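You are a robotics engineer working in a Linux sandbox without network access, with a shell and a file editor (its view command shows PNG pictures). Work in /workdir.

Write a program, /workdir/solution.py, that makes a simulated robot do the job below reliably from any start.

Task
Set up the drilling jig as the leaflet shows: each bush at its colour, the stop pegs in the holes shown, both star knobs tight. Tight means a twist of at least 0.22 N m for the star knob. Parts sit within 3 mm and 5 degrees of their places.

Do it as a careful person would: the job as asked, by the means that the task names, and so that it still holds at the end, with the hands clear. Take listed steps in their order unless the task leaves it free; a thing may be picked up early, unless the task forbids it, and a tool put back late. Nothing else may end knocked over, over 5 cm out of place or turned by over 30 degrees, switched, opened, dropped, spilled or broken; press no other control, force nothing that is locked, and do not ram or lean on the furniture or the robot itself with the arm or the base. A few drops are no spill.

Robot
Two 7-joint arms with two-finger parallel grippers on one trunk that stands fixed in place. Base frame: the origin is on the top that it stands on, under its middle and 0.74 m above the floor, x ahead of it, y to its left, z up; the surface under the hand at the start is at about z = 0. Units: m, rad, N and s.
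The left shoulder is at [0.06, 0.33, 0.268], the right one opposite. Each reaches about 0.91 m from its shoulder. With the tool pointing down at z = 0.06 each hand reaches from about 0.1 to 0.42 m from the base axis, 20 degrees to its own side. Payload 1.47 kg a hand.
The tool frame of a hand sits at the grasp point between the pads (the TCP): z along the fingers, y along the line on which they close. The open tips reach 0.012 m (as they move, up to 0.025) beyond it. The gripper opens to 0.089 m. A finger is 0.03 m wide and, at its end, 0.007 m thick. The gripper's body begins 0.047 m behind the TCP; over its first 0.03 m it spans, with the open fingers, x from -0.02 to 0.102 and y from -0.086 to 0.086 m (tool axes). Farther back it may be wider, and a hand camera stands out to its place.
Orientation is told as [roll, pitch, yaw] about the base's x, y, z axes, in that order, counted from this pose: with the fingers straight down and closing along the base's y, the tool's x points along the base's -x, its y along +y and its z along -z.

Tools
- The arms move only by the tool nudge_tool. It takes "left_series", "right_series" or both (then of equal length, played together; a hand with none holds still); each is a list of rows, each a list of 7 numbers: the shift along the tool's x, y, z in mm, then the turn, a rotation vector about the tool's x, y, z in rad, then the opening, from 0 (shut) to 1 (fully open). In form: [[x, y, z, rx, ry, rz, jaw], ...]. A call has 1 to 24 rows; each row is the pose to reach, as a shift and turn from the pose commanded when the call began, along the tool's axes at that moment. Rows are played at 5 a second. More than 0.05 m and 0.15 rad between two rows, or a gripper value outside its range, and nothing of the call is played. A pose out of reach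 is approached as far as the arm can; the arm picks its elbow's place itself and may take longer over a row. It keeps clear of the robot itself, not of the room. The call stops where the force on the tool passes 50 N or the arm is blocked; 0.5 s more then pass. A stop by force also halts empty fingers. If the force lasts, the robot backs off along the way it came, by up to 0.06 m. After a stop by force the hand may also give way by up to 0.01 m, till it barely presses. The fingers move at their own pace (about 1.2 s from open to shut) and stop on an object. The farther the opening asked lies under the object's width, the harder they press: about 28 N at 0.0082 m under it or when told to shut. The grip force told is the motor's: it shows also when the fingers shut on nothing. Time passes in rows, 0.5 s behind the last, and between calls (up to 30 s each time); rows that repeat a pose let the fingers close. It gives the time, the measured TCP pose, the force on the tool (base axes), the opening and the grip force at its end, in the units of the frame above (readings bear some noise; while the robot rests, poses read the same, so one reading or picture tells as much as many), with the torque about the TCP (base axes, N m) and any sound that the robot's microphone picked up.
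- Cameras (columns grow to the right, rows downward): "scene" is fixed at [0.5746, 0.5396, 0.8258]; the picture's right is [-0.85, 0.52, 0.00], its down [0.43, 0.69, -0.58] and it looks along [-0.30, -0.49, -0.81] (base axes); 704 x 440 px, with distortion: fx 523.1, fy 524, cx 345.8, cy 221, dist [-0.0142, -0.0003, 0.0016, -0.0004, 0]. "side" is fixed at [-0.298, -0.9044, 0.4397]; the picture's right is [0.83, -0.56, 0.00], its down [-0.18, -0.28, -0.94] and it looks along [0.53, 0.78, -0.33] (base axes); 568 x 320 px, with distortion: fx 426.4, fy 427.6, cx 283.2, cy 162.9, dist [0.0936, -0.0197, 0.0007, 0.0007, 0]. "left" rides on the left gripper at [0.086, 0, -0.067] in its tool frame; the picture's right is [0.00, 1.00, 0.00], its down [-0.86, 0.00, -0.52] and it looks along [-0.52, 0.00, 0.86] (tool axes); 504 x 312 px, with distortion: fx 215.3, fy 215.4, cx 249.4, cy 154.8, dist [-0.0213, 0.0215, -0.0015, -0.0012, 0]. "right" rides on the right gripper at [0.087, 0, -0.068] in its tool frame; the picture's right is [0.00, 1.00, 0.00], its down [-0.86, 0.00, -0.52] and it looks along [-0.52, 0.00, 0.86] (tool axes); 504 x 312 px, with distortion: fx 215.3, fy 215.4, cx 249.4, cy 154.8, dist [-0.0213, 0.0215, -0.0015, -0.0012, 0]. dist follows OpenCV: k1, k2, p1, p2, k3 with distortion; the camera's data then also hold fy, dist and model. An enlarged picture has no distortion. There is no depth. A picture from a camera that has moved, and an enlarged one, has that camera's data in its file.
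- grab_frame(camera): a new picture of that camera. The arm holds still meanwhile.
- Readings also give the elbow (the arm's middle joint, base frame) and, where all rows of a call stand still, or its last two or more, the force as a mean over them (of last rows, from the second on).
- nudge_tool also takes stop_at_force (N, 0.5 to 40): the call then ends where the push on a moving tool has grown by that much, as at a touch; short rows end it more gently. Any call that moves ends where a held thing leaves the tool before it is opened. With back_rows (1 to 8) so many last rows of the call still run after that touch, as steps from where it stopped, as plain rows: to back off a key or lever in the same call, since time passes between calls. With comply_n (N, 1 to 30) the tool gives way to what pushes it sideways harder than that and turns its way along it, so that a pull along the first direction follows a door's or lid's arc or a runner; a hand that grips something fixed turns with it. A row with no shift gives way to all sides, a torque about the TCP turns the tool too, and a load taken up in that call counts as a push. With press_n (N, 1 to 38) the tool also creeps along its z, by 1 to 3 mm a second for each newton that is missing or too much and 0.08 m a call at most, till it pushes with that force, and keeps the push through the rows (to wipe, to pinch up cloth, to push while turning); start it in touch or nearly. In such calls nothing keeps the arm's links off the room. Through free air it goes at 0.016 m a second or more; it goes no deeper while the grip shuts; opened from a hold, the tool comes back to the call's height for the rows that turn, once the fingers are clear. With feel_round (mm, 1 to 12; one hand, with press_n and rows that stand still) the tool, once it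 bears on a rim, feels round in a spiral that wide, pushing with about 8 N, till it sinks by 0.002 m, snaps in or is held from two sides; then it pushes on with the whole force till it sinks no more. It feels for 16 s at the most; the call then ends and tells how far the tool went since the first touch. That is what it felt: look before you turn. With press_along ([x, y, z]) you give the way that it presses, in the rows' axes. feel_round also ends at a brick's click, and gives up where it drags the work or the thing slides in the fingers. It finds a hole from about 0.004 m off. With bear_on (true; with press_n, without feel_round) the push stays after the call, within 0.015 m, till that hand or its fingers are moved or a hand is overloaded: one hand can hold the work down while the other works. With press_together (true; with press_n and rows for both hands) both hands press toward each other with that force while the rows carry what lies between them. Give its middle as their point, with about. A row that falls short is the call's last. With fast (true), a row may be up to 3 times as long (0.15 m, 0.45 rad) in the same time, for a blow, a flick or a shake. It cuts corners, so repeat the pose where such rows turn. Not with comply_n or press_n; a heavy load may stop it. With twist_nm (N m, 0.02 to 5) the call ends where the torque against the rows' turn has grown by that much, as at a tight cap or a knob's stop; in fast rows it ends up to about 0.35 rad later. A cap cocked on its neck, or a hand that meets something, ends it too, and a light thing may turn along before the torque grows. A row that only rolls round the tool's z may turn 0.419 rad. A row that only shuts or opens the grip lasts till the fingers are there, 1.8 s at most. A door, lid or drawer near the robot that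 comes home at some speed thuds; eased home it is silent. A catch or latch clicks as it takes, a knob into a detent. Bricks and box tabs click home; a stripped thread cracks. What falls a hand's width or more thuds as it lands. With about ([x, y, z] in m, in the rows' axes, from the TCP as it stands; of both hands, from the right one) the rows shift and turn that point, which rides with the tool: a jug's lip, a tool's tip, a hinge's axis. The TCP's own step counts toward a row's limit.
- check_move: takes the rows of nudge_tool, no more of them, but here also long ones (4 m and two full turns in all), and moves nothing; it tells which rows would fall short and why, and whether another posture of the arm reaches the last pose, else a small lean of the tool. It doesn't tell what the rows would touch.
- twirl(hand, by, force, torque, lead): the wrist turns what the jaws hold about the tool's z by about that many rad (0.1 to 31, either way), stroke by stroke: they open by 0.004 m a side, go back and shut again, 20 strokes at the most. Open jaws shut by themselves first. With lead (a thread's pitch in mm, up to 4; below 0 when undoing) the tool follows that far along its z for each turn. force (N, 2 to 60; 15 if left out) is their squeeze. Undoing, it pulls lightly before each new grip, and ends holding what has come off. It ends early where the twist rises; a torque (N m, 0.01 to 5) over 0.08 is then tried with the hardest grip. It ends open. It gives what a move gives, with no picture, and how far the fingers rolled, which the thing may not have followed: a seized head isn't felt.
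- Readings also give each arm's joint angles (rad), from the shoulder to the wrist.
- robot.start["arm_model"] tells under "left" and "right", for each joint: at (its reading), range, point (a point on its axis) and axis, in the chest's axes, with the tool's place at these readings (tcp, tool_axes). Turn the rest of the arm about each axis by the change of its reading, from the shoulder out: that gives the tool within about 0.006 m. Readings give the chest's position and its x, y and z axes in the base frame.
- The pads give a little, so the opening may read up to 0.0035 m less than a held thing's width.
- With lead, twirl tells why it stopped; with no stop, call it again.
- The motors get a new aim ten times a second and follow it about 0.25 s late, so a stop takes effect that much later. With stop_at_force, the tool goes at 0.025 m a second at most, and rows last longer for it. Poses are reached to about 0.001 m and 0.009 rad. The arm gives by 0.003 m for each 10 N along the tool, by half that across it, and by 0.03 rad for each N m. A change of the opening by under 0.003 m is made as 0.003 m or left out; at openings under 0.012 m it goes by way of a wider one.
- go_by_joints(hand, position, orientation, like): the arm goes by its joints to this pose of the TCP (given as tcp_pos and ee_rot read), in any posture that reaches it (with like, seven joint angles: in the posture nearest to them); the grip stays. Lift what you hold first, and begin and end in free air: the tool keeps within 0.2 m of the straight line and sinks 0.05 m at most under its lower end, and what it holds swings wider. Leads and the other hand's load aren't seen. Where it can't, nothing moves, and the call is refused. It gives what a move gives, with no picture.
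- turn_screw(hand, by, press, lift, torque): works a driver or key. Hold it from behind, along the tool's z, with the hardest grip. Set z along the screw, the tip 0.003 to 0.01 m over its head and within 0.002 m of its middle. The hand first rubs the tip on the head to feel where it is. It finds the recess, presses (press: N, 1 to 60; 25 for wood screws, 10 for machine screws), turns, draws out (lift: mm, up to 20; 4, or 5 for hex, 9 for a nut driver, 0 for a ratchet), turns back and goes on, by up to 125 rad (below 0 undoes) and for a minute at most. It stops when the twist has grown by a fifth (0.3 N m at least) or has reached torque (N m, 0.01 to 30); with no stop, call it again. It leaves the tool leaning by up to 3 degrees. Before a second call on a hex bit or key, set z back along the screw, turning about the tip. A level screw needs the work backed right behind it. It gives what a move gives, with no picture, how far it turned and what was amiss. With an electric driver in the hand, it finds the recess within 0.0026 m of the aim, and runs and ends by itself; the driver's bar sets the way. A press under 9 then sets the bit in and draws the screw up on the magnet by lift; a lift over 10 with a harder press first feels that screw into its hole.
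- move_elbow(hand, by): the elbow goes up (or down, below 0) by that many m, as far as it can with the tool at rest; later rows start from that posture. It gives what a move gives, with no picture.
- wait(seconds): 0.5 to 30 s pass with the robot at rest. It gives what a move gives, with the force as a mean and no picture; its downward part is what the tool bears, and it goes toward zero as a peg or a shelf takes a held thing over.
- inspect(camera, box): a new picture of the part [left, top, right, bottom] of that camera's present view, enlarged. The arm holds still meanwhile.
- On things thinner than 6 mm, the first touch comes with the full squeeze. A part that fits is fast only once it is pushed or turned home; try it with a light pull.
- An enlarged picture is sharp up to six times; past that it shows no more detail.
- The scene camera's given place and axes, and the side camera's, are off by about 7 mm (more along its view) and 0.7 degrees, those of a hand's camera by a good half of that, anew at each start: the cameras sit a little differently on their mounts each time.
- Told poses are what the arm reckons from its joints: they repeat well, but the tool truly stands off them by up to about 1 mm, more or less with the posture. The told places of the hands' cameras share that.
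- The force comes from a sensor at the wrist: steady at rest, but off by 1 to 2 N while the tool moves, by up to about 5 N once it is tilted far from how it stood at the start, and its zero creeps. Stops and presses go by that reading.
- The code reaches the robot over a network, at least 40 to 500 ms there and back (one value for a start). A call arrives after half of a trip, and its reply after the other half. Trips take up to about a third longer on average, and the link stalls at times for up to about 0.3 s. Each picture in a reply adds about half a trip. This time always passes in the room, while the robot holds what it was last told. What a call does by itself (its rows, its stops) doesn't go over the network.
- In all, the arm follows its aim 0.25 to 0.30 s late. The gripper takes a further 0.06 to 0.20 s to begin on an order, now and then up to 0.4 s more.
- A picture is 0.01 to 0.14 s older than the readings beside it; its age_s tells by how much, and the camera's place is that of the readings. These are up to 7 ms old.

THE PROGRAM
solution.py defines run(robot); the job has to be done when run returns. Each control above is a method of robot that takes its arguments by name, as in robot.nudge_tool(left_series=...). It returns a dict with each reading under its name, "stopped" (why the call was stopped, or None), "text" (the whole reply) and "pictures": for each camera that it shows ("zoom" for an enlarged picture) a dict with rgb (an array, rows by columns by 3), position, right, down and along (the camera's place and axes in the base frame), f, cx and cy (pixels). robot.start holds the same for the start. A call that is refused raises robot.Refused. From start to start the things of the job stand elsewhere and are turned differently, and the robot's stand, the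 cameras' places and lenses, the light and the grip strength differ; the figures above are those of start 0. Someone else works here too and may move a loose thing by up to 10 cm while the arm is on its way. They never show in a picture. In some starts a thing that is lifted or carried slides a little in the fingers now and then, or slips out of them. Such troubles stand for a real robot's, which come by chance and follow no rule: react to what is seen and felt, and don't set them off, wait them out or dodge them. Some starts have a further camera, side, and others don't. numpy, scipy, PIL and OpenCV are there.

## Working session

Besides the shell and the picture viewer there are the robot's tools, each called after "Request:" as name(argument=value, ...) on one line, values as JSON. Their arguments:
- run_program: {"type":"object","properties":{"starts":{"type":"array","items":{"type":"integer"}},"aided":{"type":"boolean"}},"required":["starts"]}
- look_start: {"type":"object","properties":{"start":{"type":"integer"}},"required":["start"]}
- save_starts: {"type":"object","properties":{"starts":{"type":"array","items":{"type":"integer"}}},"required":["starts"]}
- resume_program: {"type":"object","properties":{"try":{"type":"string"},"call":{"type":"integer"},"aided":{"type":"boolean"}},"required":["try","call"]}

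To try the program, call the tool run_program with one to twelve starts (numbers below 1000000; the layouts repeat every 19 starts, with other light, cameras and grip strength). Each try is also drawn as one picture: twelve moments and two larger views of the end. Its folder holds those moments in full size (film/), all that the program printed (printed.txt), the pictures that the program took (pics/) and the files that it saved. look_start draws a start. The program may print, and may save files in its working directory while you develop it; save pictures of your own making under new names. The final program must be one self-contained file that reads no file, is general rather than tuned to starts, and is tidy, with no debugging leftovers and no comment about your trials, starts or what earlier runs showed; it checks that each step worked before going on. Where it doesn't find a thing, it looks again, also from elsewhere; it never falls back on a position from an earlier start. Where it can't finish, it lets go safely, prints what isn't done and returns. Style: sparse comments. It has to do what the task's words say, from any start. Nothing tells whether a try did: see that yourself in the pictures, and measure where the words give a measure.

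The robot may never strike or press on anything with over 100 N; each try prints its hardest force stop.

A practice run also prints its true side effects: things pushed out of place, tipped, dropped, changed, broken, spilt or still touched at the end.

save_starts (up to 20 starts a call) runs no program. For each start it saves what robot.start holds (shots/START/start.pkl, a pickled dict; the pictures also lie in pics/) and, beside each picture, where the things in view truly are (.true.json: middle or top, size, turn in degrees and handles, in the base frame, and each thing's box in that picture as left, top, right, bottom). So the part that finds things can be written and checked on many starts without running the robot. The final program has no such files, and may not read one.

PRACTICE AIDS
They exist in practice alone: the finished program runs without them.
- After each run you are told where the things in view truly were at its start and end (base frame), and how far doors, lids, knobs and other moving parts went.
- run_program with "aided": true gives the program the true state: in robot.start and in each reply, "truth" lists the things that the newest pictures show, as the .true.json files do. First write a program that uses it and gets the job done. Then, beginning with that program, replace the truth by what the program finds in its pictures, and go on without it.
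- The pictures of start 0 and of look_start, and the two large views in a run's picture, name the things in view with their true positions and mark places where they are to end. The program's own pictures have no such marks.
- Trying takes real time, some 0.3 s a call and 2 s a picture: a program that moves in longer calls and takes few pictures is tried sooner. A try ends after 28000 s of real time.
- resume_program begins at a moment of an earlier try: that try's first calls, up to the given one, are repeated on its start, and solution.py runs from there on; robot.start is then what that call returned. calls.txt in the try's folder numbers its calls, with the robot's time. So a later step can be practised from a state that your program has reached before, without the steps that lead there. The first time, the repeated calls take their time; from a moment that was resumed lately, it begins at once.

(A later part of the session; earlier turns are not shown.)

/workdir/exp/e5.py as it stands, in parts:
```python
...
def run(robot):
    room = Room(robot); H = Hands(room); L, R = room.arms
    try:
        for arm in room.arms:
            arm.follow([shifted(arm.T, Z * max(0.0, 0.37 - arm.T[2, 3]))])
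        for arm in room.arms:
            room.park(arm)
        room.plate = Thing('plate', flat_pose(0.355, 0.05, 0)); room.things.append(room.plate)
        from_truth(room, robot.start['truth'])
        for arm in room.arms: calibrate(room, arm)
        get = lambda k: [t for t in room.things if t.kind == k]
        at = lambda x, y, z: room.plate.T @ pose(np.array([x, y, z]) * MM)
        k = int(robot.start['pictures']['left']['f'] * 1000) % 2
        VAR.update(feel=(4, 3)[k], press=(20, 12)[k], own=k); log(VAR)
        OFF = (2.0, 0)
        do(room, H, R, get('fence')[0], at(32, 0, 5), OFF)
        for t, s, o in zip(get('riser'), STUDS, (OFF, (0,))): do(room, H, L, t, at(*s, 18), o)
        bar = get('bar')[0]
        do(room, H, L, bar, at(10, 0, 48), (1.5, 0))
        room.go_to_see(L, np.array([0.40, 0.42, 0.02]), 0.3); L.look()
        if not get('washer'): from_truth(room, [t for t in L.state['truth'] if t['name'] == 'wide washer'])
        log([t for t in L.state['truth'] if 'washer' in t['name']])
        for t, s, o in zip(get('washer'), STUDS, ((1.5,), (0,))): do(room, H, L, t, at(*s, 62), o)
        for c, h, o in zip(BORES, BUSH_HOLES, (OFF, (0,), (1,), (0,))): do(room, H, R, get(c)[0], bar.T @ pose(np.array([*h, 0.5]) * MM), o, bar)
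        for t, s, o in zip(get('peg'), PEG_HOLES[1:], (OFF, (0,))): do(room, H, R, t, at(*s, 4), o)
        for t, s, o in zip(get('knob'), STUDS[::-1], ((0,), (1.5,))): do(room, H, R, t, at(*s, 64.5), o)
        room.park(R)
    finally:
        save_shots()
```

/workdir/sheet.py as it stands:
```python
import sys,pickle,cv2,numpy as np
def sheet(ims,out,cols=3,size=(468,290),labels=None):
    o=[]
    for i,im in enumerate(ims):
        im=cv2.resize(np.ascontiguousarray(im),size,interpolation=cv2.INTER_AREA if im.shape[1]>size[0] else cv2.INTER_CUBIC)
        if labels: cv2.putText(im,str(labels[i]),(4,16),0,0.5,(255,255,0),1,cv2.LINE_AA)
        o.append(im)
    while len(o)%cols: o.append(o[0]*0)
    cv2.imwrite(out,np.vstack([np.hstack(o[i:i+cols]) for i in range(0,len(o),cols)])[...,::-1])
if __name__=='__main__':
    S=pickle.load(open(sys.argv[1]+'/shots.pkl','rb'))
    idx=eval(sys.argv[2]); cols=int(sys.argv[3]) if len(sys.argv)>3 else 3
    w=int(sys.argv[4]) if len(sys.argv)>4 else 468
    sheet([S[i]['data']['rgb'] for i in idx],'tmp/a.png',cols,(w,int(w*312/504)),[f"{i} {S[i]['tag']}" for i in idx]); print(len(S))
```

```bash
cd /workdir
python3 - <<'E'
import re
s=open('/workdir/exp/e5.py').read()
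s=s.replace("np.array([0.40, 0.42, 0.02])","np.array([0.28, 0.31, 0.02])")
open('/workdir/exp/e5.py','w').write(s)
E
./mk exp/trace.py exp/e5.py
```

```text
1036 solution.py
```

Request:
run_program(starts=[23,42,61,80], aided=true)

```text
start 23: the program ran to its end; ended at 998 s after 343 calls; force stops 0; side effects: none; picture: runs/010_start23/film.png
truly, at the start (base frame, m): pinned fence middle [0.236, -0.424, 0.019], turned -86.0 degrees; red drill bush middle [0.514, -0.281, 0.013], turned 153.0 degrees; yellow drill bush middle [0.398, -0.196, 0.022], turned 117.0 degrees; green drill bush middle [0.398, -0.275, 0.022], turned -90.0 degrees; blue drill bush middle [0.482, -0.178, 0.013], turned 72.0 degrees; guide bar middle [0.437, 0.304, 0.027], turned -84.0 degrees; riser block middle [0.298, 0.442, 0.015], turned 164.0 degrees; wide washer middle [0.288, 0.333, 0.023], turned -107.0 degrees; brass stop peg middle [0.539, -0.425, 0.016], turned 8.0 degrees; riser block middle [0.138, 0.051, 0.015], turned -70.0 degrees; wide washer middle [0.275, 0.287, 0.023], turned -107.0 degrees; brass stop peg middle [0.569, -0.325, 0.016], turned 87.0 degrees; star knob middle [0.241, -0.142, 0.013], turned -128.0 degrees; star knob middle [0.252, -0.224, 0.013], turned -59.0 degrees; bush holder middle [0.422, -0.255, 0.011], turned -90.0 degrees; leaflet middle [0.62, 0.022, 0.133], turned -93.0 degrees
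truly, at the end (base frame, m): pinned fence middle [0.387, 0.05, 0.024], turned 90.0 degrees; red drill bush middle [0.365, 0.103, 0.068], turned -147.0 degrees; yellow drill bush middle [0.364, 0.066, 0.069], turned 148.0 degrees; green drill bush middle [0.365, 0.032, 0.064], turned -31.0 degrees; blue drill bush middle [0.366, -0.004, 0.064], turned 90.0 degrees; guide bar middle [0.365, 0.05, 0.055], turned -90.0 degrees; riser block middle [0.365, 0.15, 0.033], turned 90.0 degrees; wide washer middle [0.288, 0.333, 0.023], turned -107.0 degrees; brass stop peg middle [0.313, 0.09, 0.02], turned 30.0 degrees; riser block middle [0.365, -0.05, 0.033], turned -174.0 degrees; wide washer middle [0.275, 0.287, 0.023], turned -107.0 degrees; brass stop peg middle [0.598, -0.266, 0.011], turned 156.0 degrees; star knob middle [0.365, -0.05, 0.075], turned 85.0 degrees; star knob middle [0.365, 0.15, 0.076], turned 132.0 degrees

start 42: the program ran to its end; ended at 975 s after 336 calls; force stops 1, the hardest at 50 N; side effects: none; picture: runs/010_start42/film.png
truly, at the start (base frame, m): pinned fence middle [0.236, -0.424, 0.019], turned -86.0 degrees; red drill bush middle [0.514, -0.281, 0.013], turned 153.0 degrees; yellow drill bush middle [0.398, -0.196, 0.022], turned 117.0 degrees; green drill bush middle [0.398, -0.275, 0.022], turned -90.0 degrees; blue drill bush middle [0.482, -0.178, 0.013], turned 72.0 degrees; guide bar middle [0.437, 0.304, 0.027], turned -84.0 degrees; riser block middle [0.298, 0.442, 0.015], turned 164.0 degrees; wide washer middle [0.288, 0.333, 0.023], turned -107.0 degrees; brass stop peg middle [0.539, -0.425, 0.016], turned 8.0 degrees; riser block middle [0.138, 0.051, 0.015], turned -70.0 degrees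; wide washer middle [0.275, 0.287, 0.023], turned -107.0 degrees; brass stop peg middle [0.569, -0.325, 0.016], turned 87.0 degrees; star knob middle [0.241, -0.142, 0.013], turned -128.0 degrees; star knob middle [0.252, -0.224, 0.013], turned -59.0 degrees; leaflet middle [0.62, 0.022, 0.133], turned -93.0 degrees; bush holder middle [0.422, -0.255, 0.011], turned -90.0 degrees
truly, at the end (base frame, m): pinned fence middle [0.387, 0.05, 0.024], turned 90.0 degrees; red drill bush middle [0.365, 0.105, 0.062], turned -152.0 degrees; yellow drill bush middle [0.365, 0.069, 0.068], turned 148.0 degrees; green drill bush middle [0.365, 0.032, 0.062], turned -30.0 degrees; blue drill bush middle [0.365, -0.003, 0.063], turned 150.0 degrees; guide bar middle [0.364, 0.05, 0.055], turned -90.0 degrees; riser block middle [0.365, 0.15, 0.033], turned 90.0 degrees; wide washer middle [0.288, 0.333, 0.023], turned -107.0 degrees; brass stop peg middle [0.313, 0.09, 0.02], turned 30.0 degrees; riser block middle [0.366, -0.05, 0.033], turned 180.0 degrees; wide washer middle [0.275, 0.287, 0.023], turned -107.0 degrees; brass stop peg middle [0.313, 0.05, 0.02], turned 120.0 degrees; star knob middle [0.365, -0.05, 0.075], turned 85.0 degrees; star knob middle [0.365, 0.15, 0.075], turned -173.0 degrees

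start 61: the program ran to its end; ended at 1017 s after 340 calls; force stops 0; side effects: none; picture: runs/010_start61/film.png
truly, at the start (base frame, m): pinned fence middle [0.236, -0.424, 0.019], turned -86.0 degrees; red drill bush middle [0.514, -0.281, 0.013], turned 153.0 degrees; yellow drill bush middle [0.398, -0.196, 0.022], turned 117.0 degrees; green drill bush middle [0.398, -0.275, 0.022], turned -90.0 degrees; blue drill bush middle [0.482, -0.178, 0.013], turned 72.0 degrees; guide bar middle [0.437, 0.304, 0.027], turned -84.0 degrees; riser block middle [0.298, 0.442, 0.015], turned 164.0 degrees; wide washer middle [0.288, 0.333, 0.023], turned -107.0 degrees; brass stop peg middle [0.539, -0.425, 0.016], turned 8.0 degrees; riser block middle [0.138, 0.051, 0.015], turned -70.0 degrees; brass stop peg middle [0.569, -0.325, 0.016], turned 87.0 degrees; star knob middle [0.241, -0.142, 0.013], turned -128.0 degrees; star knob middle [0.252, -0.224, 0.013], turned -59.0 degrees; leaflet middle [0.62, 0.022, 0.133], turned -93.0 degrees; bar rest middle [0.437, 0.304, 0.01], turned -84.0 degrees; bush holder middle [0.422, -0.255, 0.011], turned -90.0 degrees
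truly, at the end (base frame, m): pinned fence middle [0.387, 0.05, 0.024], turned 90.0 degrees; red drill bush middle [0.366, 0.104, 0.064], turned -148.0 degrees; yellow drill bush middle [0.366, 0.069, 0.069], turned 150.0 degrees; green drill bush middle [0.366, 0.032, 0.066], turned -30.0 degrees; blue drill bush middle [0.365, -0.003, 0.068], turned 150.0 degrees; guide bar middle [0.365, 0.05, 0.055], turned -90.0 degrees; riser block middle [0.365, 0.15, 0.033], turned 90.0 degrees; wide washer middle [0.288, 0.333, 0.023], turned -107.0 degrees; brass stop peg middle [0.313, 0.09, 0.02], turned 30.0 degrees; riser block middle [0.365, -0.05, 0.033], turned -180.0 degrees; wide washer middle [0.275, 0.287, 0.023], turned -107.0 degrees; brass stop peg middle [0.313, 0.05, 0.02], turned 90.0 degrees; star knob middle [0.365, -0.05, 0.075], turned 83.0 degrees; star knob middle [0.365, 0.15, 0.076], turned 16.0 degrees

start 80: the program ran to its end; ended at 1065 s after 351 calls; force stops 0; side effects: none; picture: runs/010_start80/film.png
truly, at the start (base frame, m): pinned fence middle [0.236, -0.424, 0.019], turned -86.0 degrees; red drill bush middle [0.514, -0.281, 0.013], turned 153.0 degrees; yellow drill bush middle [0.398, -0.196, 0.022], turned 117.0 degrees; green drill bush middle [0.398, -0.275, 0.022], turned -90.0 degrees; blue drill bush middle [0.482, -0.178, 0.013], turned 72.0 degrees; guide bar middle [0.437, 0.304, 0.027], turned -84.0 degrees; riser block middle [0.298, 0.442, 0.015], turned 164.0 degrees; wide washer middle [0.288, 0.333, 0.023], turned -107.0 degrees; brass stop peg middle [0.539, -0.425, 0.016], turned 8.0 degrees; riser block middle [0.138, 0.051, 0.015], turned -70.0 degrees; wide washer middle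 [0.275, 0.287, 0.023], turned -107.0 degrees; brass stop peg middle [0.569, -0.325, 0.016], turned 87.0 degrees; star knob middle [0.241, -0.142, 0.013], turned -128.0 degrees; star knob middle [0.252, -0.224, 0.013], turned -59.0 degrees; bush holder middle [0.422, -0.255, 0.011], turned -90.0 degrees; leaflet middle [0.62, 0.022, 0.133], turned -93.0 degrees
truly, at the end (base frame, m): pinned fence middle [0.387, 0.05, 0.024], turned 90.0 degrees; red drill bush middle [0.364, 0.104, 0.063], turned -134.0 degrees; yellow drill bush middle [0.365, 0.068, 0.068], turned 148.0 degrees; green drill bush middle [0.365, 0.032, 0.062], turned -31.0 degrees; blue drill bush middle [0.365, -0.003, 0.067], turned 149.0 degrees; guide bar middle [0.365, 0.05, 0.055], turned -90.0 degrees; riser block middle [0.365, 0.15, 0.033], turned 80.0 degrees; wide washer middle [0.288, 0.333, 0.023], turned -107.0 degrees; brass stop peg middle [0.313, 0.091, 0.02], turned 32.0 degrees; riser block middle [0.365, -0.05, 0.033], turned -180.0 degrees; wide washer middle [0.275, 0.287, 0.023], turned -107.0 degrees; brass stop peg middle [0.313, 0.05, 0.02], turned 90.0 degrees; star knob middle [0.365, -0.05, 0.075], turned 85.0 degrees; star knob middle [0.365, 0.15, 0.078], turned -89.0 degrees
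```

```bash
cd /workdir && for s in 23 42; do echo == $s; grep -E "^(ABOVE|INSERT|TRUTH|LIFT|\{|stroke|TW|no grasp|real time)|feel_round|stopped" runs/010_start$s/log.txt | sed -e 's/q \[[^]]*\]//' -e "s/\['time_s.*//" -e 's/stops so far: . |//' | cut -c1-330 | grep -v "^LIFT" | head -75; done
```

```text
== 23
{'feel': 4, 'press': 20, 'own': 0}
ABOVE fence 2.0 [ 0.877  0.559 16.174] [-0.117  0.002 -0.032]
   #54 r nudge_tool 15.4s t=95.5 4 {'press_n': 20, 'feel_round': 4} p [387.   45.4  50.8] F [-0.9  0.9  0.3] gap 18.0  the right tool went since the first touch: [-0.0002, -0.0003, -0.0004] | stopped in row 4 (right hand): it sank and bears again, or is held from two sides; the commanded pose is now the measured one
INSERT fence off 2.0 left to go [0.55  0.173 0.325] F [-0.9  0.9  0.3] stopped in row 4 (right hand): it sank and bears again, or is held from two sides; the commanded pose is now the measured one ['stopped', 'text', 'time_s', 'the right tool went since the first touch', 'stopped in row 4 (right hand)', 'truth', 'pictures']
TRUTH [('pinned fence', [0.387, 0.05, 0.024], 0, [0.005, 0.042])]
ABOVE fence 0 [ 0.353 -0.377 16.866] [-0.265 -0.077  0.304]
   #59 r nudge_tool 22.8s t=117.1 4 {'press_n': 20, 'feel_round': 4} p [387.   46.   48.9] F [ 1.9 -6.9 10.5] gap 18.4  the right tool went since the first touch: [0.0002, 0.0007, -0.0018]
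INSERT fence off 0 left to go [ 0.045  0.7   -1.209] F [ 1.9 -6.9 10.5] None ['stopped', 'text', 'time_s', 'the right tool went since the first touch', 'truth', 'pictures']
TRUTH [('pinned fence', [0.387, 0.05, 0.024], 0, [0.005, 0.042])]
TRUTH [('pinned fence', [0.387, 0.05, 0.024], 0, [0.005, 0.042])]
ABOVE riser 2.0 [ 2.428  1.564 57.98 ] [ 0.019 -0.033  0.344]
   #82 l nudge_tool 6.1s t=150.6 4 {'press_n': 20, 'feel_round': 4} p [364.9 149.5  51.4] F [0.1 0.3 1.1] gap 36.0  the left tool went since the first touch: [-0.0031, -0.0015, -0.0556] | stopped in row 4 (left hand): it sank and bears again, or is held from two sides; the commanded pose is now the measured one
INSERT riser off 2.0 left to go [-0.871 -0.247 -0.425] F [0.1 0.3 1.1] stopped in row 4 (left hand): it sank and bears again, or is held from two sides; the commanded pose is now the measured one ['stopped', 'text', 'time_s', 'the left tool went since the first touch', 'stopped in row 4 (left hand)', 'truth', 'pictures']
TRUTH [('riser block', [0.365, 0.15, 0.033], 0, [0.018, 0.048])]
ABOVE riser 0 [-0.171 -0.323 58.127] [-0.075  0.052  0.044]
   #87 l nudge_tool 4.2s t=159.9 4 {'press_n': 20, 'feel_round': 4} p [364.8 149.3  51.2] F [-0.2  0.3  1.5] gap 36.0  the left tool went since the first touch: [-0.0014, 0.0002, -0.0538] | stopped in row 4 (left hand): it sank and bears again, or is held from two sides; the commanded pose is now the measured one
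INSERT riser off 0 left to go [-1.1    0.018 -0.269] F [-0.2  0.3  1.5] stopped in row 4 (left hand): it sank and bears again, or is held from two sides; the commanded pose is now the measured one ['stopped', 'text', 'time_s', 'the left tool went since the first touch', 'stopped in row 4 (left hand)', 'truth', 'pictures']
TRUTH [('riser block', [0.365, 0.15, 0.033], 0, [0.018, 0.048])]
TRUTH [('riser block', [0.365, 0.15, 0.033], 0, [0.018, 0.048])]
ABOVE riser 0 [-0.379 -0.071 57.988] [-0.139  0.025  0.122]
   #111 l nudge_tool 7.5s t=191.2 4 {'press_n': 20, 'feel_round': 4} p [365.1 -50.6  51.4] F [-0.6  0.1  1.4] gap 36.0  the left tool went since the first touch: [-0.001, 0.0006, -0.054] | stopped in row 4 (left hand): it sank and bears again, or is held from two sides; the commanded pose is now the measured one
INSERT riser off 0 left to go [-1.007  0.24  -0.406] F [-0.6  0.1  1.4] stopped in row 4 (left hand): it sank and bears again, or is held from two sides; the commanded pose is now the measured one ['stopped', 'text', 'time_s', 'the left tool went since the first touch', 'stopped in row 4 (left hand)', 'truth', 'pictures']
TRUTH [('riser block', [0.365, -0.05, 0.033], 0, [0.018, 0.048])]
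TRUTH [('riser block', [0.365, -0.05, 0.033], 0, [0.018, 0.048])]
ABOVE bar 1.5 [ 0.423  2.148 27.763] [-0.001 -0.112  0.101]
   #130 l nudge_tool 9.8s t=217.8 4 {'press_n': 20, 'feel_round': 4} p [365.1  49.7  72.3] F [-0.6  0.2 -0.5] gap 38.1  the left tool went since the first touch: [-0.0016, -0.0019, -0.0252] | stopped in row 4 (left hand): it sank and bears again, or is held from two sides; the commanded pose is now the measured one
INSERT bar off 1.5 left to go [-0.549 -0.527 -0.04 ] F [-0.6  0.2 -0.5] stopped in row 4 (left hand): it sank and bears again, or is held from two sides; the commanded pose is now the measured one ['stopped', 'text', 'time_s', 'the left tool went since the first touch', 'stopped in row 4 (left hand)', 'truth', 'pictures']
TRUTH [('guide bar', [0.365, 0.05, 0.055], 0, [0.048, 0.062])]
ABOVE bar 0 [-0.263 -0.513 28.014] [-0.223 -0.033 -0.08 ]
   #135 l nudge_tool 43.8s t=240.3 4 {'press_n': 20, 'feel_round': 4} p [365.3  49.   70.5] F [-0.5 -0.5  4.8] gap 38.1  the left tool went since the first touch: [-0.0004, -0.0005, -0.0019]
INSERT bar off 0 left to go [-0.464 -1.093 -1.585] F [-0.5 -0.5  4.8] None ['stopped', 'text', 'time_s', 'the left tool went since the first touch', 'truth', 'pictures']
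TRUTH [('guide bar', [0.365, 0.05, 0.055], 0, [0.048, 0.062])]
TRUTH [('guide bar', [0.365, 0.051, 0.055], 0, [0.048, 0.062])]
no grasp washer
no grasp washer
ABOVE red 2.0 [-0.442  1.444 17.9  ] [ 0.122 -0.29  -0.064]
   #160 r nudge_tool 21.3s t=285.1 4 {'press_n': 20, 'feel_round': 4} p [363.6 103.5  94.5] F [-0.5 -0.8  1.7] gap 22.1  the right tool went since the first touch: [-0.0008, -0.0039, -0.0068] | stopped in row 4 (right hand): it sank and bears again, or is held from two sides; the commanded pose is now the measured one
INSERT red off 2.0 left to go [-0.548 -1.501  6.004] F [-0.5 -0.8  1.7] stopped in row 4 (right hand): it sank and bears again, or is held from two sides; the commanded pose is now the measured one ['stopped', 'text', 'time_s', 'the right tool went since the first touch', 'stopped in row 4 (right hand)', 'truth', 'pictures']
TRUTH [('red drill bush', [0.364, 0.104, 0.07], 2, [0.056, 0.083])]
ABOVE red 0 [-0.369 -1.915 17.273] [-0.315 -0.127  0.052]
   #165 r nudge_tool 75.8s t=306.2 4 {'press_n': 20, 'feel_round': 4} p [365.5 102.6  88.7] F [ 0.9  1.3 11.3] gap 22.1  the right tool went since the first touch: [0.0005, -0.0024, -0.0059]
INSERT red off 0 left to go [ 0.648 -0.514  1.379] F [ 0.9  1.3 11.3] None ['stopped', 'text', 'time_s', 'the right tool went since the first touch', 'truth', 'pictures']
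TRUTH [('red drill bush', [0.365, 0.104, 0.068], 3, [0.054, 0.081])]
TRUTH [('red drill bush', [0.365, 0.104, 0.068], 3, [0.054, 0.082])]
ABOVE yellow 0 [ 0.269  0.937 16.902] [ 0.066  0.005 -0.119]
   #184 r nudge_tool 34.8s t=336.5 4 {'press_n': 20, 'feel_round': 4} p [364.2  67.7  87.6] F [-0.2  0.   1.8] gap 21.8  the right tool went since the first touch: [-0.0009, -0.0047, -0.0145] | stopped in row 4 (right hand): it sank and bears again, or is held from two sides; the commanded pose is now the measured one
INSERT yellow off 0 left to go [-0.931 -2.925 -1.878] F [-0.2  0.   1.8] stopped in row 4 (right hand): it sank and bears again, or is held from two sides; the commanded pose is now the measured one ['stopped', 'text', 'time_s', 'the right tool went since the first touch', 'stopped in row 4 (right hand)', 'truth', 'pictures']
TRUTH [('yellow drill bush', [0.364, 0.066, 0.069], 13, [0.053, 0.084]), ('guide bar', [0.365, 0.05, 0.055], 0, [0.048, 0.062])]
TRUTH [('yellow drill bush', [0.364, 0.066, 0.069], 13, [0.053, 0.084]), ('guide bar', [0.365, 0.05, 0.055], 0, [0.048, 0.062])]
ABOVE green 1 [-0.165 -0.015 18.4  ] [-0.022 -0.327 -0.187]
   #203 r nudge_tool 58.5s t=373.3 4 {'press_n': 20, 'feel_round': 4} p [366.5  34.9  92.7] F [-1.3 -0.4  1.8] gap 21.1  the right tool went since the first touch: [0.0017, 0.0013, -0.008] | stopped in row 4 (right hand): it sank and bears again, or is held from two sides; the commanded pose is now the measured one
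INSERT green off 1 left to go [ 0.326 -0.342  2.686] F [-1.3 -0.4  1.8] stopped in row 4 (right hand): it sank and bears again, or is held from two sides; the commanded pose is now the measured one ['stopped', 'text', 'time_s', 'the right tool went since the first touch', 'stopped in row 4 (right hand)', 'truth', 'pictures']
TRUTH [('green drill bush', [0.365, 0.033, 0.067], 7, [0.052, 0.081]), ('guide bar', [0.365, 0.05, 0.055], 0, [0.048, 0.062])]
   #208 r nudge_tool 42.7s t=385.5 4 {'press_n': 30, 'feel_round': 4} p [364.5  30.9  89.1] F [-1.  -0.1  0.7] gap 21.1  the right tool went since the first touch: [-0.0008, -0.0015, -0.0047] | stopped in row 4 (right hand): it sank and bears again, or is held from two sides; the commanded pose is now the measured one
INSERT again green [ 0.212 -0.182  0.649] F [-1.  -0.1  0.7]
TRUTH [('green drill bush', [0.365, 0.032, 0.064], 3, [0.05, 0.078]), ('guide bar', [0.365, 0.05, 0.055], 0, [0.048, 0.062])]
ABOVE blue 0 [-0.033 -0.088 17.554] [ 0.154 -0.003  0.336]
   #226 r nudge_tool 22.9s t=412.1 4 {'press_n': 20, 'feel_round': 4} p [367.8  -3.   94.8] F [-1.3 -0.3  1.1] gap 21.1  the right tool went since the first touch: [0.0014, -0.0003, -0.0085] | stopped in row 4 (right hand): it sank and bears again, or is held from two sides; the commanded pose is now the measured one
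INSERT blue off 0 left to go [ 1.303 -0.495  2.912] F [-1.3 -0.3  1.1] stopped in row 4 (right hand): it sank and bears again, or is held from two sides; the commanded pose is now the measured one ['stopped', 'text', 'time_s', 'the right tool went since the first touch', 'stopped in row 4 (right hand)', 'truth', 'pictures']
TRUTH [('blue drill bush', [0.366, -0.004, 0.065], 5, [0.051, 0.08])]
   #231 r nudge_tool 72.2s t=428.7 4 {'press_n': 30, 'feel_round': 4} p [368.3  -2.3  90.9] F [-2.1  0.7 -0.1] gap 21.1  the right tool went since the first touch: [0.0023, 0.0011, -0.0046] | stopped in row 4 (right hand): it sank and bears again, or is held from two sides; the commanded pose is now the measured one
INSERT again blue [ 1.337 -0.781 -0.526] F [-2.1  0.7 -0.1]
TRUTH [('blue drill bush', [0.365, -0.003, 0.064], 4, [0.05, 0.078])]
ABOVE peg 2.0 [-2.036 -0.932 17.971] [-0.152  0.359 -0.067]
   #255 r nudge_tool 7.2s t=464.8 4 {'press_n': 20, 'feel_round': 4} p [313.9  90.   44.9] F [-0.4 -0.4  1.5] gap 21.1  the right tool went since the first touch: [0.0021, -0.0009, -0.0137] | stopped in row 4 (right hand): it sank and bears again, or is held from two sides; the commanded pose is now the measured one
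INSERT peg off 2.0 left to go [ 1.221 -0.828  0.168] F [-0.4 -0.4  1.5] stopped in row 4 (right hand): it sank and bears again, or is held from two sides; the commanded pose is now the measured one ['stopped', 'text', 'time_s', 'the right tool went since the first touch', 'stopped in row 4 (right hand)', 'truth', 'pictures']
TRUTH [('brass stop peg', [0.313, 0.09, 0.02], 0, [0.005, 0.036])]
ABOVE peg 0 [ 0.329  0.736 17.866] [-0.083 -0.19  -0.066]
   #260 r nudge_tool 4.0s t=471.0 4 {'press_n': 20, 'feel_round': 4} p [313.8  90.7  45.1] F [-0.4 -0.4  1. ] gap 21.1  the right tool went since the first touch: [-0.0002, -0.0005, -0.0117] | stopped in row 4 (right hand): it sank and bears again, or is held from two sides; the commanded pose is now the measured one
INSERT peg off 0 left to go [ 0.832 -0.395  0.469] F [-0.4 -0.4  1. ] stopped in row 4 (right hand): it sank and bears again, or is held from two sides; the commanded pose is now the measured one ['stopped', 'text', 'time_s', 'the right tool went since the first touch', 'stopped in row 4 (right hand)', 'truth', 'pictures']
TRUTH [('brass stop peg', [0.313, 0.09, 0.02], 0, [0.005, 0.036])]
TRUTH [('brass stop peg', [0.313, 0.09, 0.02], 0, [0.005, 0.036])]
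ABOVE peg 0 [ 0.025  0.198 18.176] [0.097 0.065 0.241]
   #285 r nudge_tool 16.8s t=523.3 4 {'press_n': 20, 'feel_round': 4} p [313.2  51.1  42.6] F [-1.  -0.2  7.7] gap 0.0  the right tool went since the first touch: [0.0001, -0.0001, 0.0]
INSERT peg off 0 left to go [ 0.345  0.418 -2.226] F [-1.  -0.2  7.7] None ['stopped', 'text', 'time_s', 'the right tool went since the first touch', 'truth', 'pictures']
== 42
{'feel': 4, 'press': 20, 'own': 0}
ABOVE fence 2.0 [ 0.328  2.236 17.569] [-0.173 -0.075  0.009]
   #51 r nudge_tool 6.6s t=97.0 4 {'press_n': 20, 'feel_round': 4} p [386.9  46.8  50.2] F [-0.4  0.1  1.6] gap 17.9  the right tool went since the first touch: [-0.0014, -0.0037, -0.0134] | head pan, tilt: [-0.054, 1.075] | stopped in row 4 (right hand): it sank and bears again, or is held from two sides; the commanded pose is 
INSERT fence off 2.0 left to go [-0.052 -1.127  0.382] F [-0.4  0.1  1.6] stopped in row 4 (right hand): it sank and bears again, or is held from two sides; the commanded pose is now the measured one ['stopped', 'text', 'time_s', 'the right tool went since the first touch', 'head pan, tilt', 'stopped in row 4 (right hand)', 'tru
TRUTH [('pinned fence', [0.387, 0.05, 0.024], 0, [0.005, 0.042])]
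ABOVE fence 0 [ 0.769  0.438 16.248] [-0.023  0.107 -0.029]
   #56 r nudge_tool 9.6s t=109.1 4 {'press_n': 20, 'feel_round': 4} p [387.   46.5  49.9] F [-0.9  0.4  1.1] gap 17.9  the right tool went since the first touch: [-0.0003, -0.0002, -0.0004] | head pan, tilt: [-0.054, 1.075] | stopped in row 4 (right hand): it sank and bears again, or is held from two sides; the commanded pose is
INSERT fence off 0 left to go [ 0.067 -1.239  0.173] F [-0.9  0.4  1.1] stopped in row 4 (right hand): it sank and bears again, or is held from two sides; the commanded pose is now the measured one ['stopped', 'text', 'time_s', 'the right tool went since the first touch', 'head pan, tilt', 'stopped in row 4 (right hand)', 'truth
TRUTH [('pinned fence', [0.387, 0.05, 0.024], 0, [0.005, 0.042])]
TRUTH [('pinned fence', [0.387, 0.05, 0.024], 0, [0.005, 0.042])]
ABOVE riser 2.0 [ 1.922  2.243 56.651] [ 0.162  0.027 -0.195]
   #79 l nudge_tool 6.7s t=145.8 4 {'press_n': 20, 'feel_round': 4} p [364.3 149.3  52.1] F [-0.1  0.4  1.6] gap 35.9  the left tool went since the first touch: [-0.0044, -0.001, -0.0555] | head pan, tilt: [-0.054, 1.075] | stopped in row 4 (left hand): it sank and bears again, or is held from two sides; the commanded pose is no
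INSERT riser off 2.0 left to go [-1.468  0.252 -0.668] F [-0.1  0.4  1.6] stopped in row 4 (left hand): it sank and bears again, or is held from two sides; the commanded pose is now the measured one ['stopped', 'text', 'time_s', 'the left tool went since the first touch', 'head pan, tilt', 'stopped in row 4 (left hand)', 'truth'
TRUTH [('riser block', [0.365, 0.15, 0.033], 0, [0.018, 0.048])]
ABOVE riser 0 [-0.165 -0.81  58.14 ] [-0.082  0.117 -0.244]
   #84 l nudge_tool 5.6s t=156.2 4 {'press_n': 20, 'feel_round': 4} p [364.7 149.4  52. ] F [0.3 0.3 1.2] gap 35.9  the left tool went since the first touch: [-0.0012, 0.0006, -0.054] | head pan, tilt: [-0.054, 1.075] | stopped in row 4 (left hand): it sank and bears again, or is held from two sides; the commanded pose is now th
INSERT riser off 0 left to go [-1.132  0.671 -0.246] F [0.3 0.3 1.2] stopped in row 4 (left hand): it sank and bears again, or is held from two sides; the commanded pose is now the measured one ['stopped', 'text', 'time_s', 'the left tool went since the first touch', 'head pan, tilt', 'stopped in row 4 (left hand)', 'truth', 'pi
TRUTH [('riser block', [0.365, 0.15, 0.033], 0, [0.018, 0.048])]
TRUTH [('riser block', [0.365, 0.15, 0.033], 0, [0.018, 0.048])]
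ABOVE riser 0 [ 0.102  0.019 58.267] [ 0.053  0.375 -0.266]
   #108 l nudge_tool 7.4s t=191.9 4 {'press_n': 20, 'feel_round': 4} p [365.  -51.5  52.1] F [0.3 0.2 0.8] gap 35.9  the left tool went since the first touch: [-0.0007, 0.001, -0.0535] | head pan, tilt: [-0.054, 1.075] | stopped in row 4 (left hand): it sank and bears again, or is held from two sides; the commanded pose is now t
INSERT riser off 0 left to go [-0.723  0.878 -0.247] F [0.3 0.2 0.8] stopped in row 4 (left hand): it sank and bears again, or is held from two sides; the commanded pose is now the measured one ['stopped', 'text', 'time_s', 'the left tool went since the first touch', 'head pan, tilt', 'stopped in row 4 (left hand)', 'truth', 'pi
TRUTH [('riser block', [0.365, -0.05, 0.033], 0, [0.018, 0.048])]
TRUTH [('riser block', [0.365, -0.05, 0.033], 0, [0.018, 0.048])]
ABOVE bar 1.5 [ 0.161  0.361 28.535] [-0.246  0.052  0.059]
   #127 l nudge_tool 8.4s t=220.7 4 {'press_n': 20, 'feel_round': 4} p [365.4  50.1  72.6] F [ 0.5  0.3 -1.7] gap 37.8  the left tool went since the first touch: [-0.0006, 0.0003, -0.0236] | head pan, tilt: [-0.054, 1.075] | stopped in row 4 (left hand): it sank and bears again, or is held from two sides; the commanded pose is n
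INSERT bar off 1.5 left to go [-0.44   0.087  0.135] F [ 0.5  0.3 -1.7] stopped in row 4 (left hand): it sank and bears again, or is held from two sides; the commanded pose is now the measured one ['stopped', 'text', 'time_s', 'the left tool went since the first touch', 'head pan, tilt', 'stopped in row 4 (left hand)', 'truth', 
TRUTH [('guide bar', [0.365, 0.05, 0.055], 0, [0.048, 0.062])]
ABOVE bar 0 [ 0.694 -0.719 28.012] [ 0.016  0.184 -0.022]
   #132 l nudge_tool 6.7s t=228.2 4 {'press_n': 20, 'feel_round': 4} p [364.9  50.   72.6] F [ 0.9  0.6 -2.2] gap 37.8  the left tool went since the first touch: [-0.0011, 0.0011, -0.0239] | head pan, tilt: [-0.054, 1.075] | stopped in row 4 (left hand): it sank and bears again, or is held from two sides; the commanded pose is n
INSERT bar off 0 left to go [-0.806  0.231  0.311] F [ 0.9  0.6 -2.2] stopped in row 4 (left hand): it sank and bears again, or is held from two sides; the commanded pose is now the measured one ['stopped', 'text', 'time_s', 'the left tool went since the first touch', 'head pan, tilt', 'stopped in row 4 (left hand)', 'truth', 'p
TRUTH [('guide bar', [0.365, 0.05, 0.055], 0, [0.048, 0.062])]
TRUTH [('guide bar', [0.365, 0.05, 0.055], 0, [0.048, 0.062])]
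no grasp washer
no grasp washer
ABOVE red 2.0 [-0.701  1.58  17.227] [-0.003 -0.121 -0.038]
   #157 r nudge_tool 30.4s t=276.5 4 {'press_n': 20, 'feel_round': 4} p [364.1 104.9  88.5] F [ 0.3 -0.3  0.7] gap 21.8  the right tool went since the first touch: [-0.0016, -0.0045, -0.0137] | head pan, tilt: [-0.054, 1.075] | stopped in row 4 (right hand): it sank and bears again, or is held from two sides; the commanded pose 
INSERT red off 2.0 left to go [-2.036 -2.796 -1.229] F [ 0.3 -0.3  0.7] stopped in row 4 (right hand): it sank and bears again, or is held from two sides; the commanded pose is now the measured one ['stopped', 'text', 'time_s', 'the right tool went since the first touch', 'head pan, tilt', 'stopped in row 4 (right hand)', 'truth
TRUTH [('red drill bush', [0.364, 0.104, 0.062], 1, [0.049, 0.075])]
ABOVE red 0 [-0.98  -2.87  16.348] [-0.6    0.21  -0.034]
   #162 r nudge_tool 12.9s t=283.6 4 {'press_n': 20, 'feel_round': 4} p [365.6 105.9  87.8] F [-0.5 -1.3  0.1] gap 21.8  the right tool went since the first touch: [-0.0007, -0.0003, -0.0073] | head pan, tilt: [-0.054, 1.075] | stopped in row 4 (right hand): it sank and bears again, or is held from two sides; the commanded pose 
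INSERT red off 0 left to go [-0.371 -1.045 -1.413] F [-0.5 -1.3  0.1] stopped in row 4 (right hand): it sank and bears again, or is held from two sides; the commanded pose is now the measured one ['stopped', 'text', 'time_s', 'the right tool went since the first touch', 'head pan, tilt', 'stopped in row 4 (right hand)', 'truth',
TRUTH [('red drill bush', [0.365, 0.105, 0.062], 2, [0.048, 0.076])]
TRUTH [('red drill bush', [0.365, 0.105, 0.062], 2, [0.048, 0.076])]
ABOVE yellow 0 [ 0.534 -1.295 17.952] [0.067 0.246 0.074]
   #181 r nudge_tool 31.5s t=316.1 4 {'press_n': 20, 'feel_round': 4} p [364.6  69.2  96.7] F [ 0.2 -0.3  0.7] gap 21.8  the right tool went since the first touch: [-0.003, -0.0026, -0.0062] | head pan, tilt: [-0.054, 1.075] | stopped in row 4 (right hand): it sank and bears again, or is held from two sides; the commanded pose i
INSERT yellow off 0 left to go [-1.214 -2.065  5.845] F [ 0.2 -0.3  0.7] stopped in row 4 (right hand): it sank and bears again, or is held from two sides; the commanded pose is now the measured one ['stopped', 'text', 'time_s', 'the right tool went since the first touch', 'head pan, tilt', 'stopped in row 4 (right hand)', 'trut
TRUTH [('yellow drill bush', [0.365, 0.068, 0.07], 0, [0.056, 0.083]), ('guide bar', [0.365, 0.05, 0.055], 0, [0.048, 0.062])]
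   #186 r nudge_tool 72.5s t=337.4 4 {'press_n': 30, 'feel_round': 4} p [365.6  71.6  93.5] F [-2.   0.4  4.1] gap 21.8  the right tool went since the first touch: [-0.0004, 0.0007, -0.003] | head pan, tilt: [-0.054, 1.075]
INSERT again yellow [0.691 0.296 3.382] F [-2.   0.4  4.1]
TRUTH [('yellow drill bush', [0.365, 0.07, 0.068], 7, [0.053, 0.082]), ('guide bar', [0.365, 0.051, 0.055], 0, [0.048, 0.062])]
ABOVE green 1 [ 1.263 -2.225 17.132] [-0.058 -0.143 -0.249]
   #204 r nudge_tool 20.3s t=367.7 4 {'press_n': 20, 'feel_round': 4} p [365.   32.6  89.2] F [-0.6 -1.1  1. ] gap 21.1  the right tool went since the first touch: [-0.0005, -0.0006, -0.0119] | head pan, tilt: [-0.054, 1.075] | stopped in row 4 (right hand): it sank and bears again, or is held from two sides; the commanded pose 
INSERT green off 1 left to go [-0.362 -2.711 -1.367] F [-0.6 -1.1  1. ] stopped in row 4 (right hand): it sank and bears again, or is held from two sides; the commanded pose is now the measured one ['stopped', 'text', 'time_s', 'the right tool went since the first touch', 'head pan, tilt', 'stopped in row 4 (right hand)', 'truth
TRUTH [('green drill bush', [0.365, 0.033, 0.062], 0, [0.049, 0.075]), ('guide bar', [0.365, 0.05, 0.055], 0, [0.048, 0.062])]
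TRUTH [('green drill bush', [0.365, 0.033, 0.062], 0, [0.049, 0.075]), ('guide bar', [0.365, 0.05, 0.055], 0, [0.048, 0.062])]
ABOVE blue 0 [ 0.164 -0.245 17.689] [-0.056 -0.023  0.207]
   #223 r nudge_tool 51.5s t=402.1 4 {'press_n': 20, 'feel_round': 4} p [364.8  -0.6  92.6] F [-0.4 -0.7 -0.1] gap 21.1  the right tool went since the first touch: [-0.0023, -0.0024, -0.0126] | head pan, tilt: [-0.054, 1.075] | stopped in row 4 (right hand): it sank and bears again, or is held from two sides; the commanded pose 
INSERT blue off 0 left to go [-0.529 -2.388  0.065] F [-0.4 -0.7 -0.1] stopped in row 4 (right hand): it sank and bears again, or is held from two sides; the commanded pose is now the measured one ['stopped', 'text', 'time_s', 'the right tool went since the first touch', 'head pan, tilt', 'stopped in row 4 (right hand)', 'truth'
TRUTH [('blue drill bush', [0.365, -0.003, 0.063], 4, [0.049, 0.078])]
TRUTH [('blue drill bush', [0.365, -0.003, 0.063], 4, [0.049, 0.078])]
ABOVE peg 2.0 [-2.429 -1.656 17.311] [-0.402  0.017  0.125]
   #248 r nudge_tool 20.3s t=454.5 4 {'press_n': 20, 'feel_round': 4} p [312.7  89.9  46.1] F [-4.3 -0.6  9.1] gap 21.1  the right tool went since the first touch: [0.0004, -0.0008, -0.0001] | head pan, tilt: [-0.054, 1.075]
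INSERT peg off 2.0 left to go [-1.158 -1.848 -0.495] F [-4.3 -0.6  9.1] None ['stopped', 'text', 'time_s', 'the right tool went since the first touch', 'head pan, tilt', 'truth', 'pictures']
TRUTH [('brass stop peg', [0.313, 0.09, 0.02], 0, [0.005, 0.036])]
ABOVE peg 0 [ 0.4    0.453 18.325] [ 0.104 -0.073  0.132]
   #253 r nudge_tool 10.1s t=465.8 4 {'press_n': 20, 'feel_round': 4} p [311.7  90.   45.3] F [-0.6 -1.3  1.1] gap 21.1  the right tool went since the first touch: [-0.003, -0.003, -0.0143] | head pan, tilt: [-0.054, 1.075] | stopped in row 4 (right hand): it sank and bears again, or is held from two sides; the commanded pose is
INSERT peg off 0 left to go [-1.45  -1.761 -1.172] F [-0.6 -1.3  1.1] stopped in row 4 (right hand): it sank and bears again, or is held from two sides; the commanded pose is now the measured one ['stopped', 'text', 'time_s', 'the right tool went since the first touch', 'head pan, tilt', 'stopped in row 4 (right hand)', 'truth',
TRUTH [('brass stop peg', [0.313, 0.09, 0.02], 0, [0.005, 0.036])]
TRUTH [('brass stop peg', [0.313, 0.09, 0.02], 0, [0.005, 0.036])]
ABOVE peg 0 [-0.039 -0.551 17.92 ] [ 0.063 -0.168  0.191]
   #278 r nudge_tool 3.7s t=505.6 4 {'press_n': 20, 'feel_round': 4} p [313.5  50.5  45.4] F [-0.5 -1.1  0.1] gap 21.8  the right tool went since the first touch: [-0.0005, -0.001, -0.013] | head pan, tilt: [-0.054, 1.075] | stopped in row 4 (right hand): it sank and bears again, or is held from two sides; the commanded pose is 
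INSERT peg off 0 left to go [-0.456 -1.308 -0.578] F [-0.5 -1.1  0.1] stopped in row 4 (right hand): it sank and bears again, or is held from two sides; the commanded pose is now the measured one ['stopped', 'text', 'time_s', 'the right tool went since the first touch', 'head pan, tilt', 'stopped in row 4 (right hand)', 'truth',
TRUTH [('brass stop peg', [0.313, 0.05, 0.02], 0, [0.005, 0.036])]
TRUTH [('brass stop peg', [0.313, 0.05, 0.02], 0, [0.005, 0.036])]
```

```bash
cd /workdir
for s in 23 42 61 80; do echo == $s; grep -E "^(\{|stroke|TW|real time|INSERT knob)" runs/010_start$s/log.txt | sed -e "s/\['time_s.*//" -e "s/'truth.*//" -e "s/; the commanded.*//" | cut -c1-250; grep -E "^LIFT" runs/010_start$s/log.txt | awk '{printf "%s:%s ", $3,$NF}'; echo; grep -m1 -B1 -A1 "stops so far" runs/010_start$s/log.txt | cut -c1-420;  done; grep -n "picture" runs/010_start23/log.txt | sed -n '48,70p' | awk '{printf "%s %s | ", $5, $6}'
```

```text
== 23
{'feel': 4, 'press': 20, 'own': 0}
INSERT knob off 0 left to go [ 0.344 -0.683  7.773] F [  7.9 -13.6   9.7] None ['stopped', 'text', 'time_s', 'the right tool went since the first touch', 
TW None {'stopped': None, 'time_s': 633.0, 'fingers rolled': 18.675, 'strokes': 7, 
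TW None {'stopped': None, 'time_s': 697.2, 'fingers rolled': 13.998, 'strokes': 6, 
TW None {'stopped': None, 'time_s': 752.8, 'fingers rolled': 13.998, 'strokes': 6, 
INSERT knob off 1.5 left to go [ 0.535 -0.152  7.256] F [-0.1  0.2  9. ] None ['stopped', 'text', 'time_s', 'the right tool went since the first touch', 
TW None {'stopped': None, 'time_s': 863.0, 'fingers rolled': 19.024, 'strokes': 7, 
TW None {'stopped': None, 'time_s': 923.9, 'fingers rolled': 8.674, 'strokes': 8, 
TW None {'stopped': None, 'time_s': 989.4, 'fingers rolled': 13.998, 'strokes': 6, 
real time 1306.3421976566315 cpu 20.8988766
fence:-0.6] riser:0.3] riser:0.3] bar:-2.2] red:-0.4] yellow:-0.3] green:] blue:-0.2] peg:-0.8] peg:-0.3] knob:-0.1] knob:-0.2] 
== 42
{'feel': 4, 'press': 20, 'own': 0}
INSERT knob off 0 left to go [-0.652 -1.457  7.66 ] F [ 5.3 -2.6 11.5] None ['stopped', 'text', 'time_s', 'the right tool went since the first touch', 'head pan, tilt', 
TW None {'stopped': None, 'time_s': 621.1, 'head pan, tilt': [-0.054, 1.075], 'fingers rolled': 18.675, 'strokes': 7, 
TW None {'stopped': None, 'time_s': 687.0, 'head pan, tilt': [-0.054, 1.075], 'fingers rolled': 13.998, 'strokes': 6, 
TW None {'stopped': None, 'time_s': 743.9, 'head pan, tilt': [-0.054, 1.075], 'fingers rolled': 13.998, 'strokes': 6, 
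INSERT knob off 1.5 left to go [-1.639 -3.016  6.437] F [ 2.6 -1.3 -3.3] stopped in row 4 (right hand): the force on the tool passed its limit at 50 N (the readings are from after the stop)
TW None {'stopped': None, 'time_s': 843.2, 'head pan, tilt': [-0.054, 1.075], 'stops so far': '1, the hardest at 50 N', 'fingers rolled': 19.024, 'strokes': 7, 
TW None {'stopped': None, 'time_s': 908.9, 'head pan, tilt': [-0.054, 1.075], 'stops so far': '1, the hardest at 50 N', 'fingers rolled': 13.998, 'strokes': 6, 
TW None {'stopped': None, 'time_s': 965.1, 'head pan, tilt': [-0.054, 1.075], 'stops so far': '1, the hardest at 50 N', 'fingers rolled': 13.998, 'strokes': 6, 
real time 1157.131620645523 cpu 20.885350045
fence:] riser:-0.5] riser:-0.7] bar:-3.2] red:] yellow:-0.6] green:-0.7] blue:-0.3] peg:-0.9] peg:-1.3] knob:-0.1] knob:-0.7] 
ABOVE knob 1.5 [ 0.386  1.202 11.323] [-0.157 -0.276  0.261]
   #327 r nudge_tool 5.5s t=774.4 4 {'press_n': 8, 'feel_round': 4} p [364.4 149.7 104.9] F [ 2.6 -1.3 -3.3] gap 34.3 q [ 0.99  0.47  0.02  1.77 -0.01  0.92 -0.05] the right tool went since the first touch: [-0.0022, -0.0053, -0.0027] | head pan, tilt: [-0.054, 1.075] | stops so far: 1, the hardest at 50 N | stopped in row 4 (right hand): the force on the tool passed its limit at 50 N (the readings are from after the
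INSERT knob off 1.5 left to go [-1.639 -3.016  6.437] F [ 2.6 -1.3 -3.3] stopped in row 4 (right hand): the force on the tool passed its limit at 50 N (the readings are from after the stop); the commanded pose is now the measured one ['stopped', 'text', 'time_s', 'the right tool went since the first touch', 'head pan, tilt', 'stops so far', 'stopped in row 4 (right hand)', 'truth', 'pictures']
== 61
{'feel': 4, 'press': 20, 'own': 0}
INSERT knob off 0 left to go [-1.211 -1.688  7.776] F [ 0.  -3.7  9.9] None ['stopped', 'text', 'time_s', 'the right tool went since the first touch', 
TW None {'stopped': None, 'time_s': 655.4, 'fingers rolled': 18.675, 'strokes': 7, 
TW None {'stopped': None, 'time_s': 720.0, 'fingers rolled': 13.998, 'strokes': 6, 
TW None {'stopped': None, 'time_s': 775.4, 'fingers rolled': 13.998, 'strokes': 6, 
INSERT knob off 1.5 left to go [-1.501 -1.318  6.629] F [ 0.7 -0.6  1.4] stopped in row 4 (right hand): it sank and bears again, or is held from two sides
TW None {'stopped': None, 'time_s': 873.6, 'fingers rolled': 15.882, 'strokes': 7, 
TW None {'stopped': None, 'time_s': 944.4, 'fingers rolled': 13.998, 'strokes': 6, 
TW None {'stopped': None, 'time_s': 1007.0, 'fingers rolled': 13.788, 'strokes': 5, 
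real time 1281.3622744083405 cpu 17.834884345
fence:] riser:-0.3] riser:-0.2] bar:] red:-0.1] yellow:] green:-0.1] blue:0.4] peg:-0.5] peg:-0.2] knob:0.5] knob:0.4] 
== 80
{'feel': 4, 'press': 20, 'own': 0}
INSERT knob off 0 left to go [ 1.546 -0.217  7.542] F [-2.2  0.2 11.2] None ['stopped', 'text', 'time_s', 'the right tool went since the first touch', 
TW None {'stopped': None, 'time_s': 697.3, 'fingers rolled': 18.675, 'strokes': 7, 
TW None {'stopped': None, 'time_s': 762.4, 'fingers rolled': 13.998, 'strokes': 6, 
TW None {'stopped': None, 'time_s': 817.6, 'fingers rolled': 13.998, 'strokes': 6, 
INSERT knob off 1.5 left to go [1.116 0.315 5.788] F [6.9 9.9 1.9] None ['stopped', 'text', 'time_s', 'the right tool went since the first touch', 
TW None {'stopped': None, 'time_s': 924.8, 'fingers rolled': 9.913, 'strokes': 9, 
TW None {'stopped': None, 'time_s': 989.6, 'fingers rolled': 13.998, 'strokes': 6, 
TW None {'stopped': None, 'time_s': 1053.2, 'fingers rolled': 10.856, 'strokes': 8, 
real time 1426.019075870514 cpu 21.211728155
fence:-0.4] riser:-0.5] riser:-0.6] bar:-3.3] red:-0.2] yellow:-0.4] green:0.1] blue:0.2] peg:-0.1] peg:-0.2] knob:0.7] knob:0.8] 
left to | 42 run.do | 43 do.measure_held | left to | 44 run.do | 45 run.do | 46 <module>.run | 47 run.do | 48 do.measure_held | 49 do.measure_held | 50 run.do | left to | 51 run.do | 52 do.measure_held | left to | 53 run.do | 54 run.do | 55 run.do | 56 do.measure_held | 57 do.measure_held | 58 run.do | left to | 59 run.do | 
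```

```bash
cd /workdir && python3 sheet.py runs/010_start23 "[47,49,51,52,53,54,57,59,60,65,66,67]" 3 520; grep -E "^(held|seen|base|after)" runs/010_start23/log.txt | sed -n '20,64p' | cut -c1-100
```

```text
101
held bar 0.79 [ 0.241  0.043 -0.019] [ 0.049 -0.031 -0.039]
base 0.98 [ 0.44  -0.013 -0.171] -0.05234480346603808
held bar 0.82 [-0.064 -0.088 -0.25 ] [0.093 0.164 0.069]
after bar 0.87 [0.009 0.237 0.597]
seen red 0.79 [-0.324 -0.097 -0.078]
held red 0.71 [-1.127  0.831  0.899] [ 0.114 -0.714  0.001]
held red 0.67 [-0.114  0.167  0.086] [-0.305  0.047 -0.004]
base 0.9 [-0.195 -0.053 -0.137] 0.18775242358718947
held red 0.68 [ 0.208  0.053 -1.159] [-0.074  1.201 -0.001]
after red 0.43 [ 0.267 -1.375  4.154]
seen yellow 0.64 [0.369 0.449 0.042]
held yellow 0.74 [-1.541  0.838  1.81 ] [ 0.209 -0.528  0.   ]
held yellow 0.67 [-0.115  0.078  0.118] [-0.058  0.01  -0.   ]
base 0.86 [-0.647 -0.091  0.027] 0.12227797529468025
after yellow 0.16 [ 0.226 -0.854  0.46 ]
seen green 0.61 [ 0.469 -0.443  0.028]
held green 0.63 [-1.584  0.735  1.609] [ 0.057 -0.695  0.   ]
held green 0.62 [-0.032  0.039  0.074] [0.022 0.068 0.   ]
base 0.86 [-0.286 -0.02   0.065] 0.17094841558327128
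held green 0.57 [-1.94   0.035 -1.772] [-0.069 -4.844 -0.004]
after green 0.6 [0.494 0.583 2.863]
seen blue 0.69 [ 0.091 -0.124 -0.011]
held blue 0.69 [-0.428  0.704  0.406] [ 0.282 -0.167  0.089]
held blue 0.72 [ 0.037  0.051 -0.014] [-0.09   0.039 -0.029]
base 0.77 [-0.752 -0.318  0.076] 0.04869933191811964
held blue 0.68 [-1.156 -0.066 -0.827] [ 0.024 -3.306  0.007]
after blue 0.41 [0.461 0.547 0.307]
seen peg 0.51 [ 0.449 -0.074 -0.038]
held peg 0.55 [ 0.724 -0.209  0.486] [-0.293  0.712  0.001]
held peg 0.63 [-0.597  0.013  0.281] [-0.049 -0.468  0.001]
base 0.96 [-0.113  0.015 -0.062] 0.07646254920613542
held peg 0.55 [-0.43  -0.023 -0.1  ] [ 0.156 -0.082 -0.   ]
after peg 0.77 [0.144 0.141 0.209]
seen peg 0.53 [ 0.778 -0.326 -0.036]
held peg 0.0 [0. 0. 0.] [-0. -0. -0.]
held peg 0.0 [0.016 0.007 0.007] [ 0.002 -0.008 -0.   ]
base 0.96 [ 0.09  -0.097 -0.012] 0.058946830748244264
after peg 0.03 [ 0.331  0.444 -0.602]
seen knob 0.69 [ 0.052  0.588 -0.024]
held knob 0.79 [-0.319  0.686  0.635] [ 0.242  0.398 -0.091]
held knob 0.74 [-0.325 -0.025  0.166] [ 0.069 -0.257 -0.052]
base 0.98 [ 0.138 -0.052  0.113] 0.019578888264653295
after knob 0.65 [-0.262  0.457 -1.68 ]
seen knob 0.69 [ 0.34  -0.154 -0.039]
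held knob 0.77 [-0.033  0.47   0.686] [ 0.07   0.51  -0.025]
```

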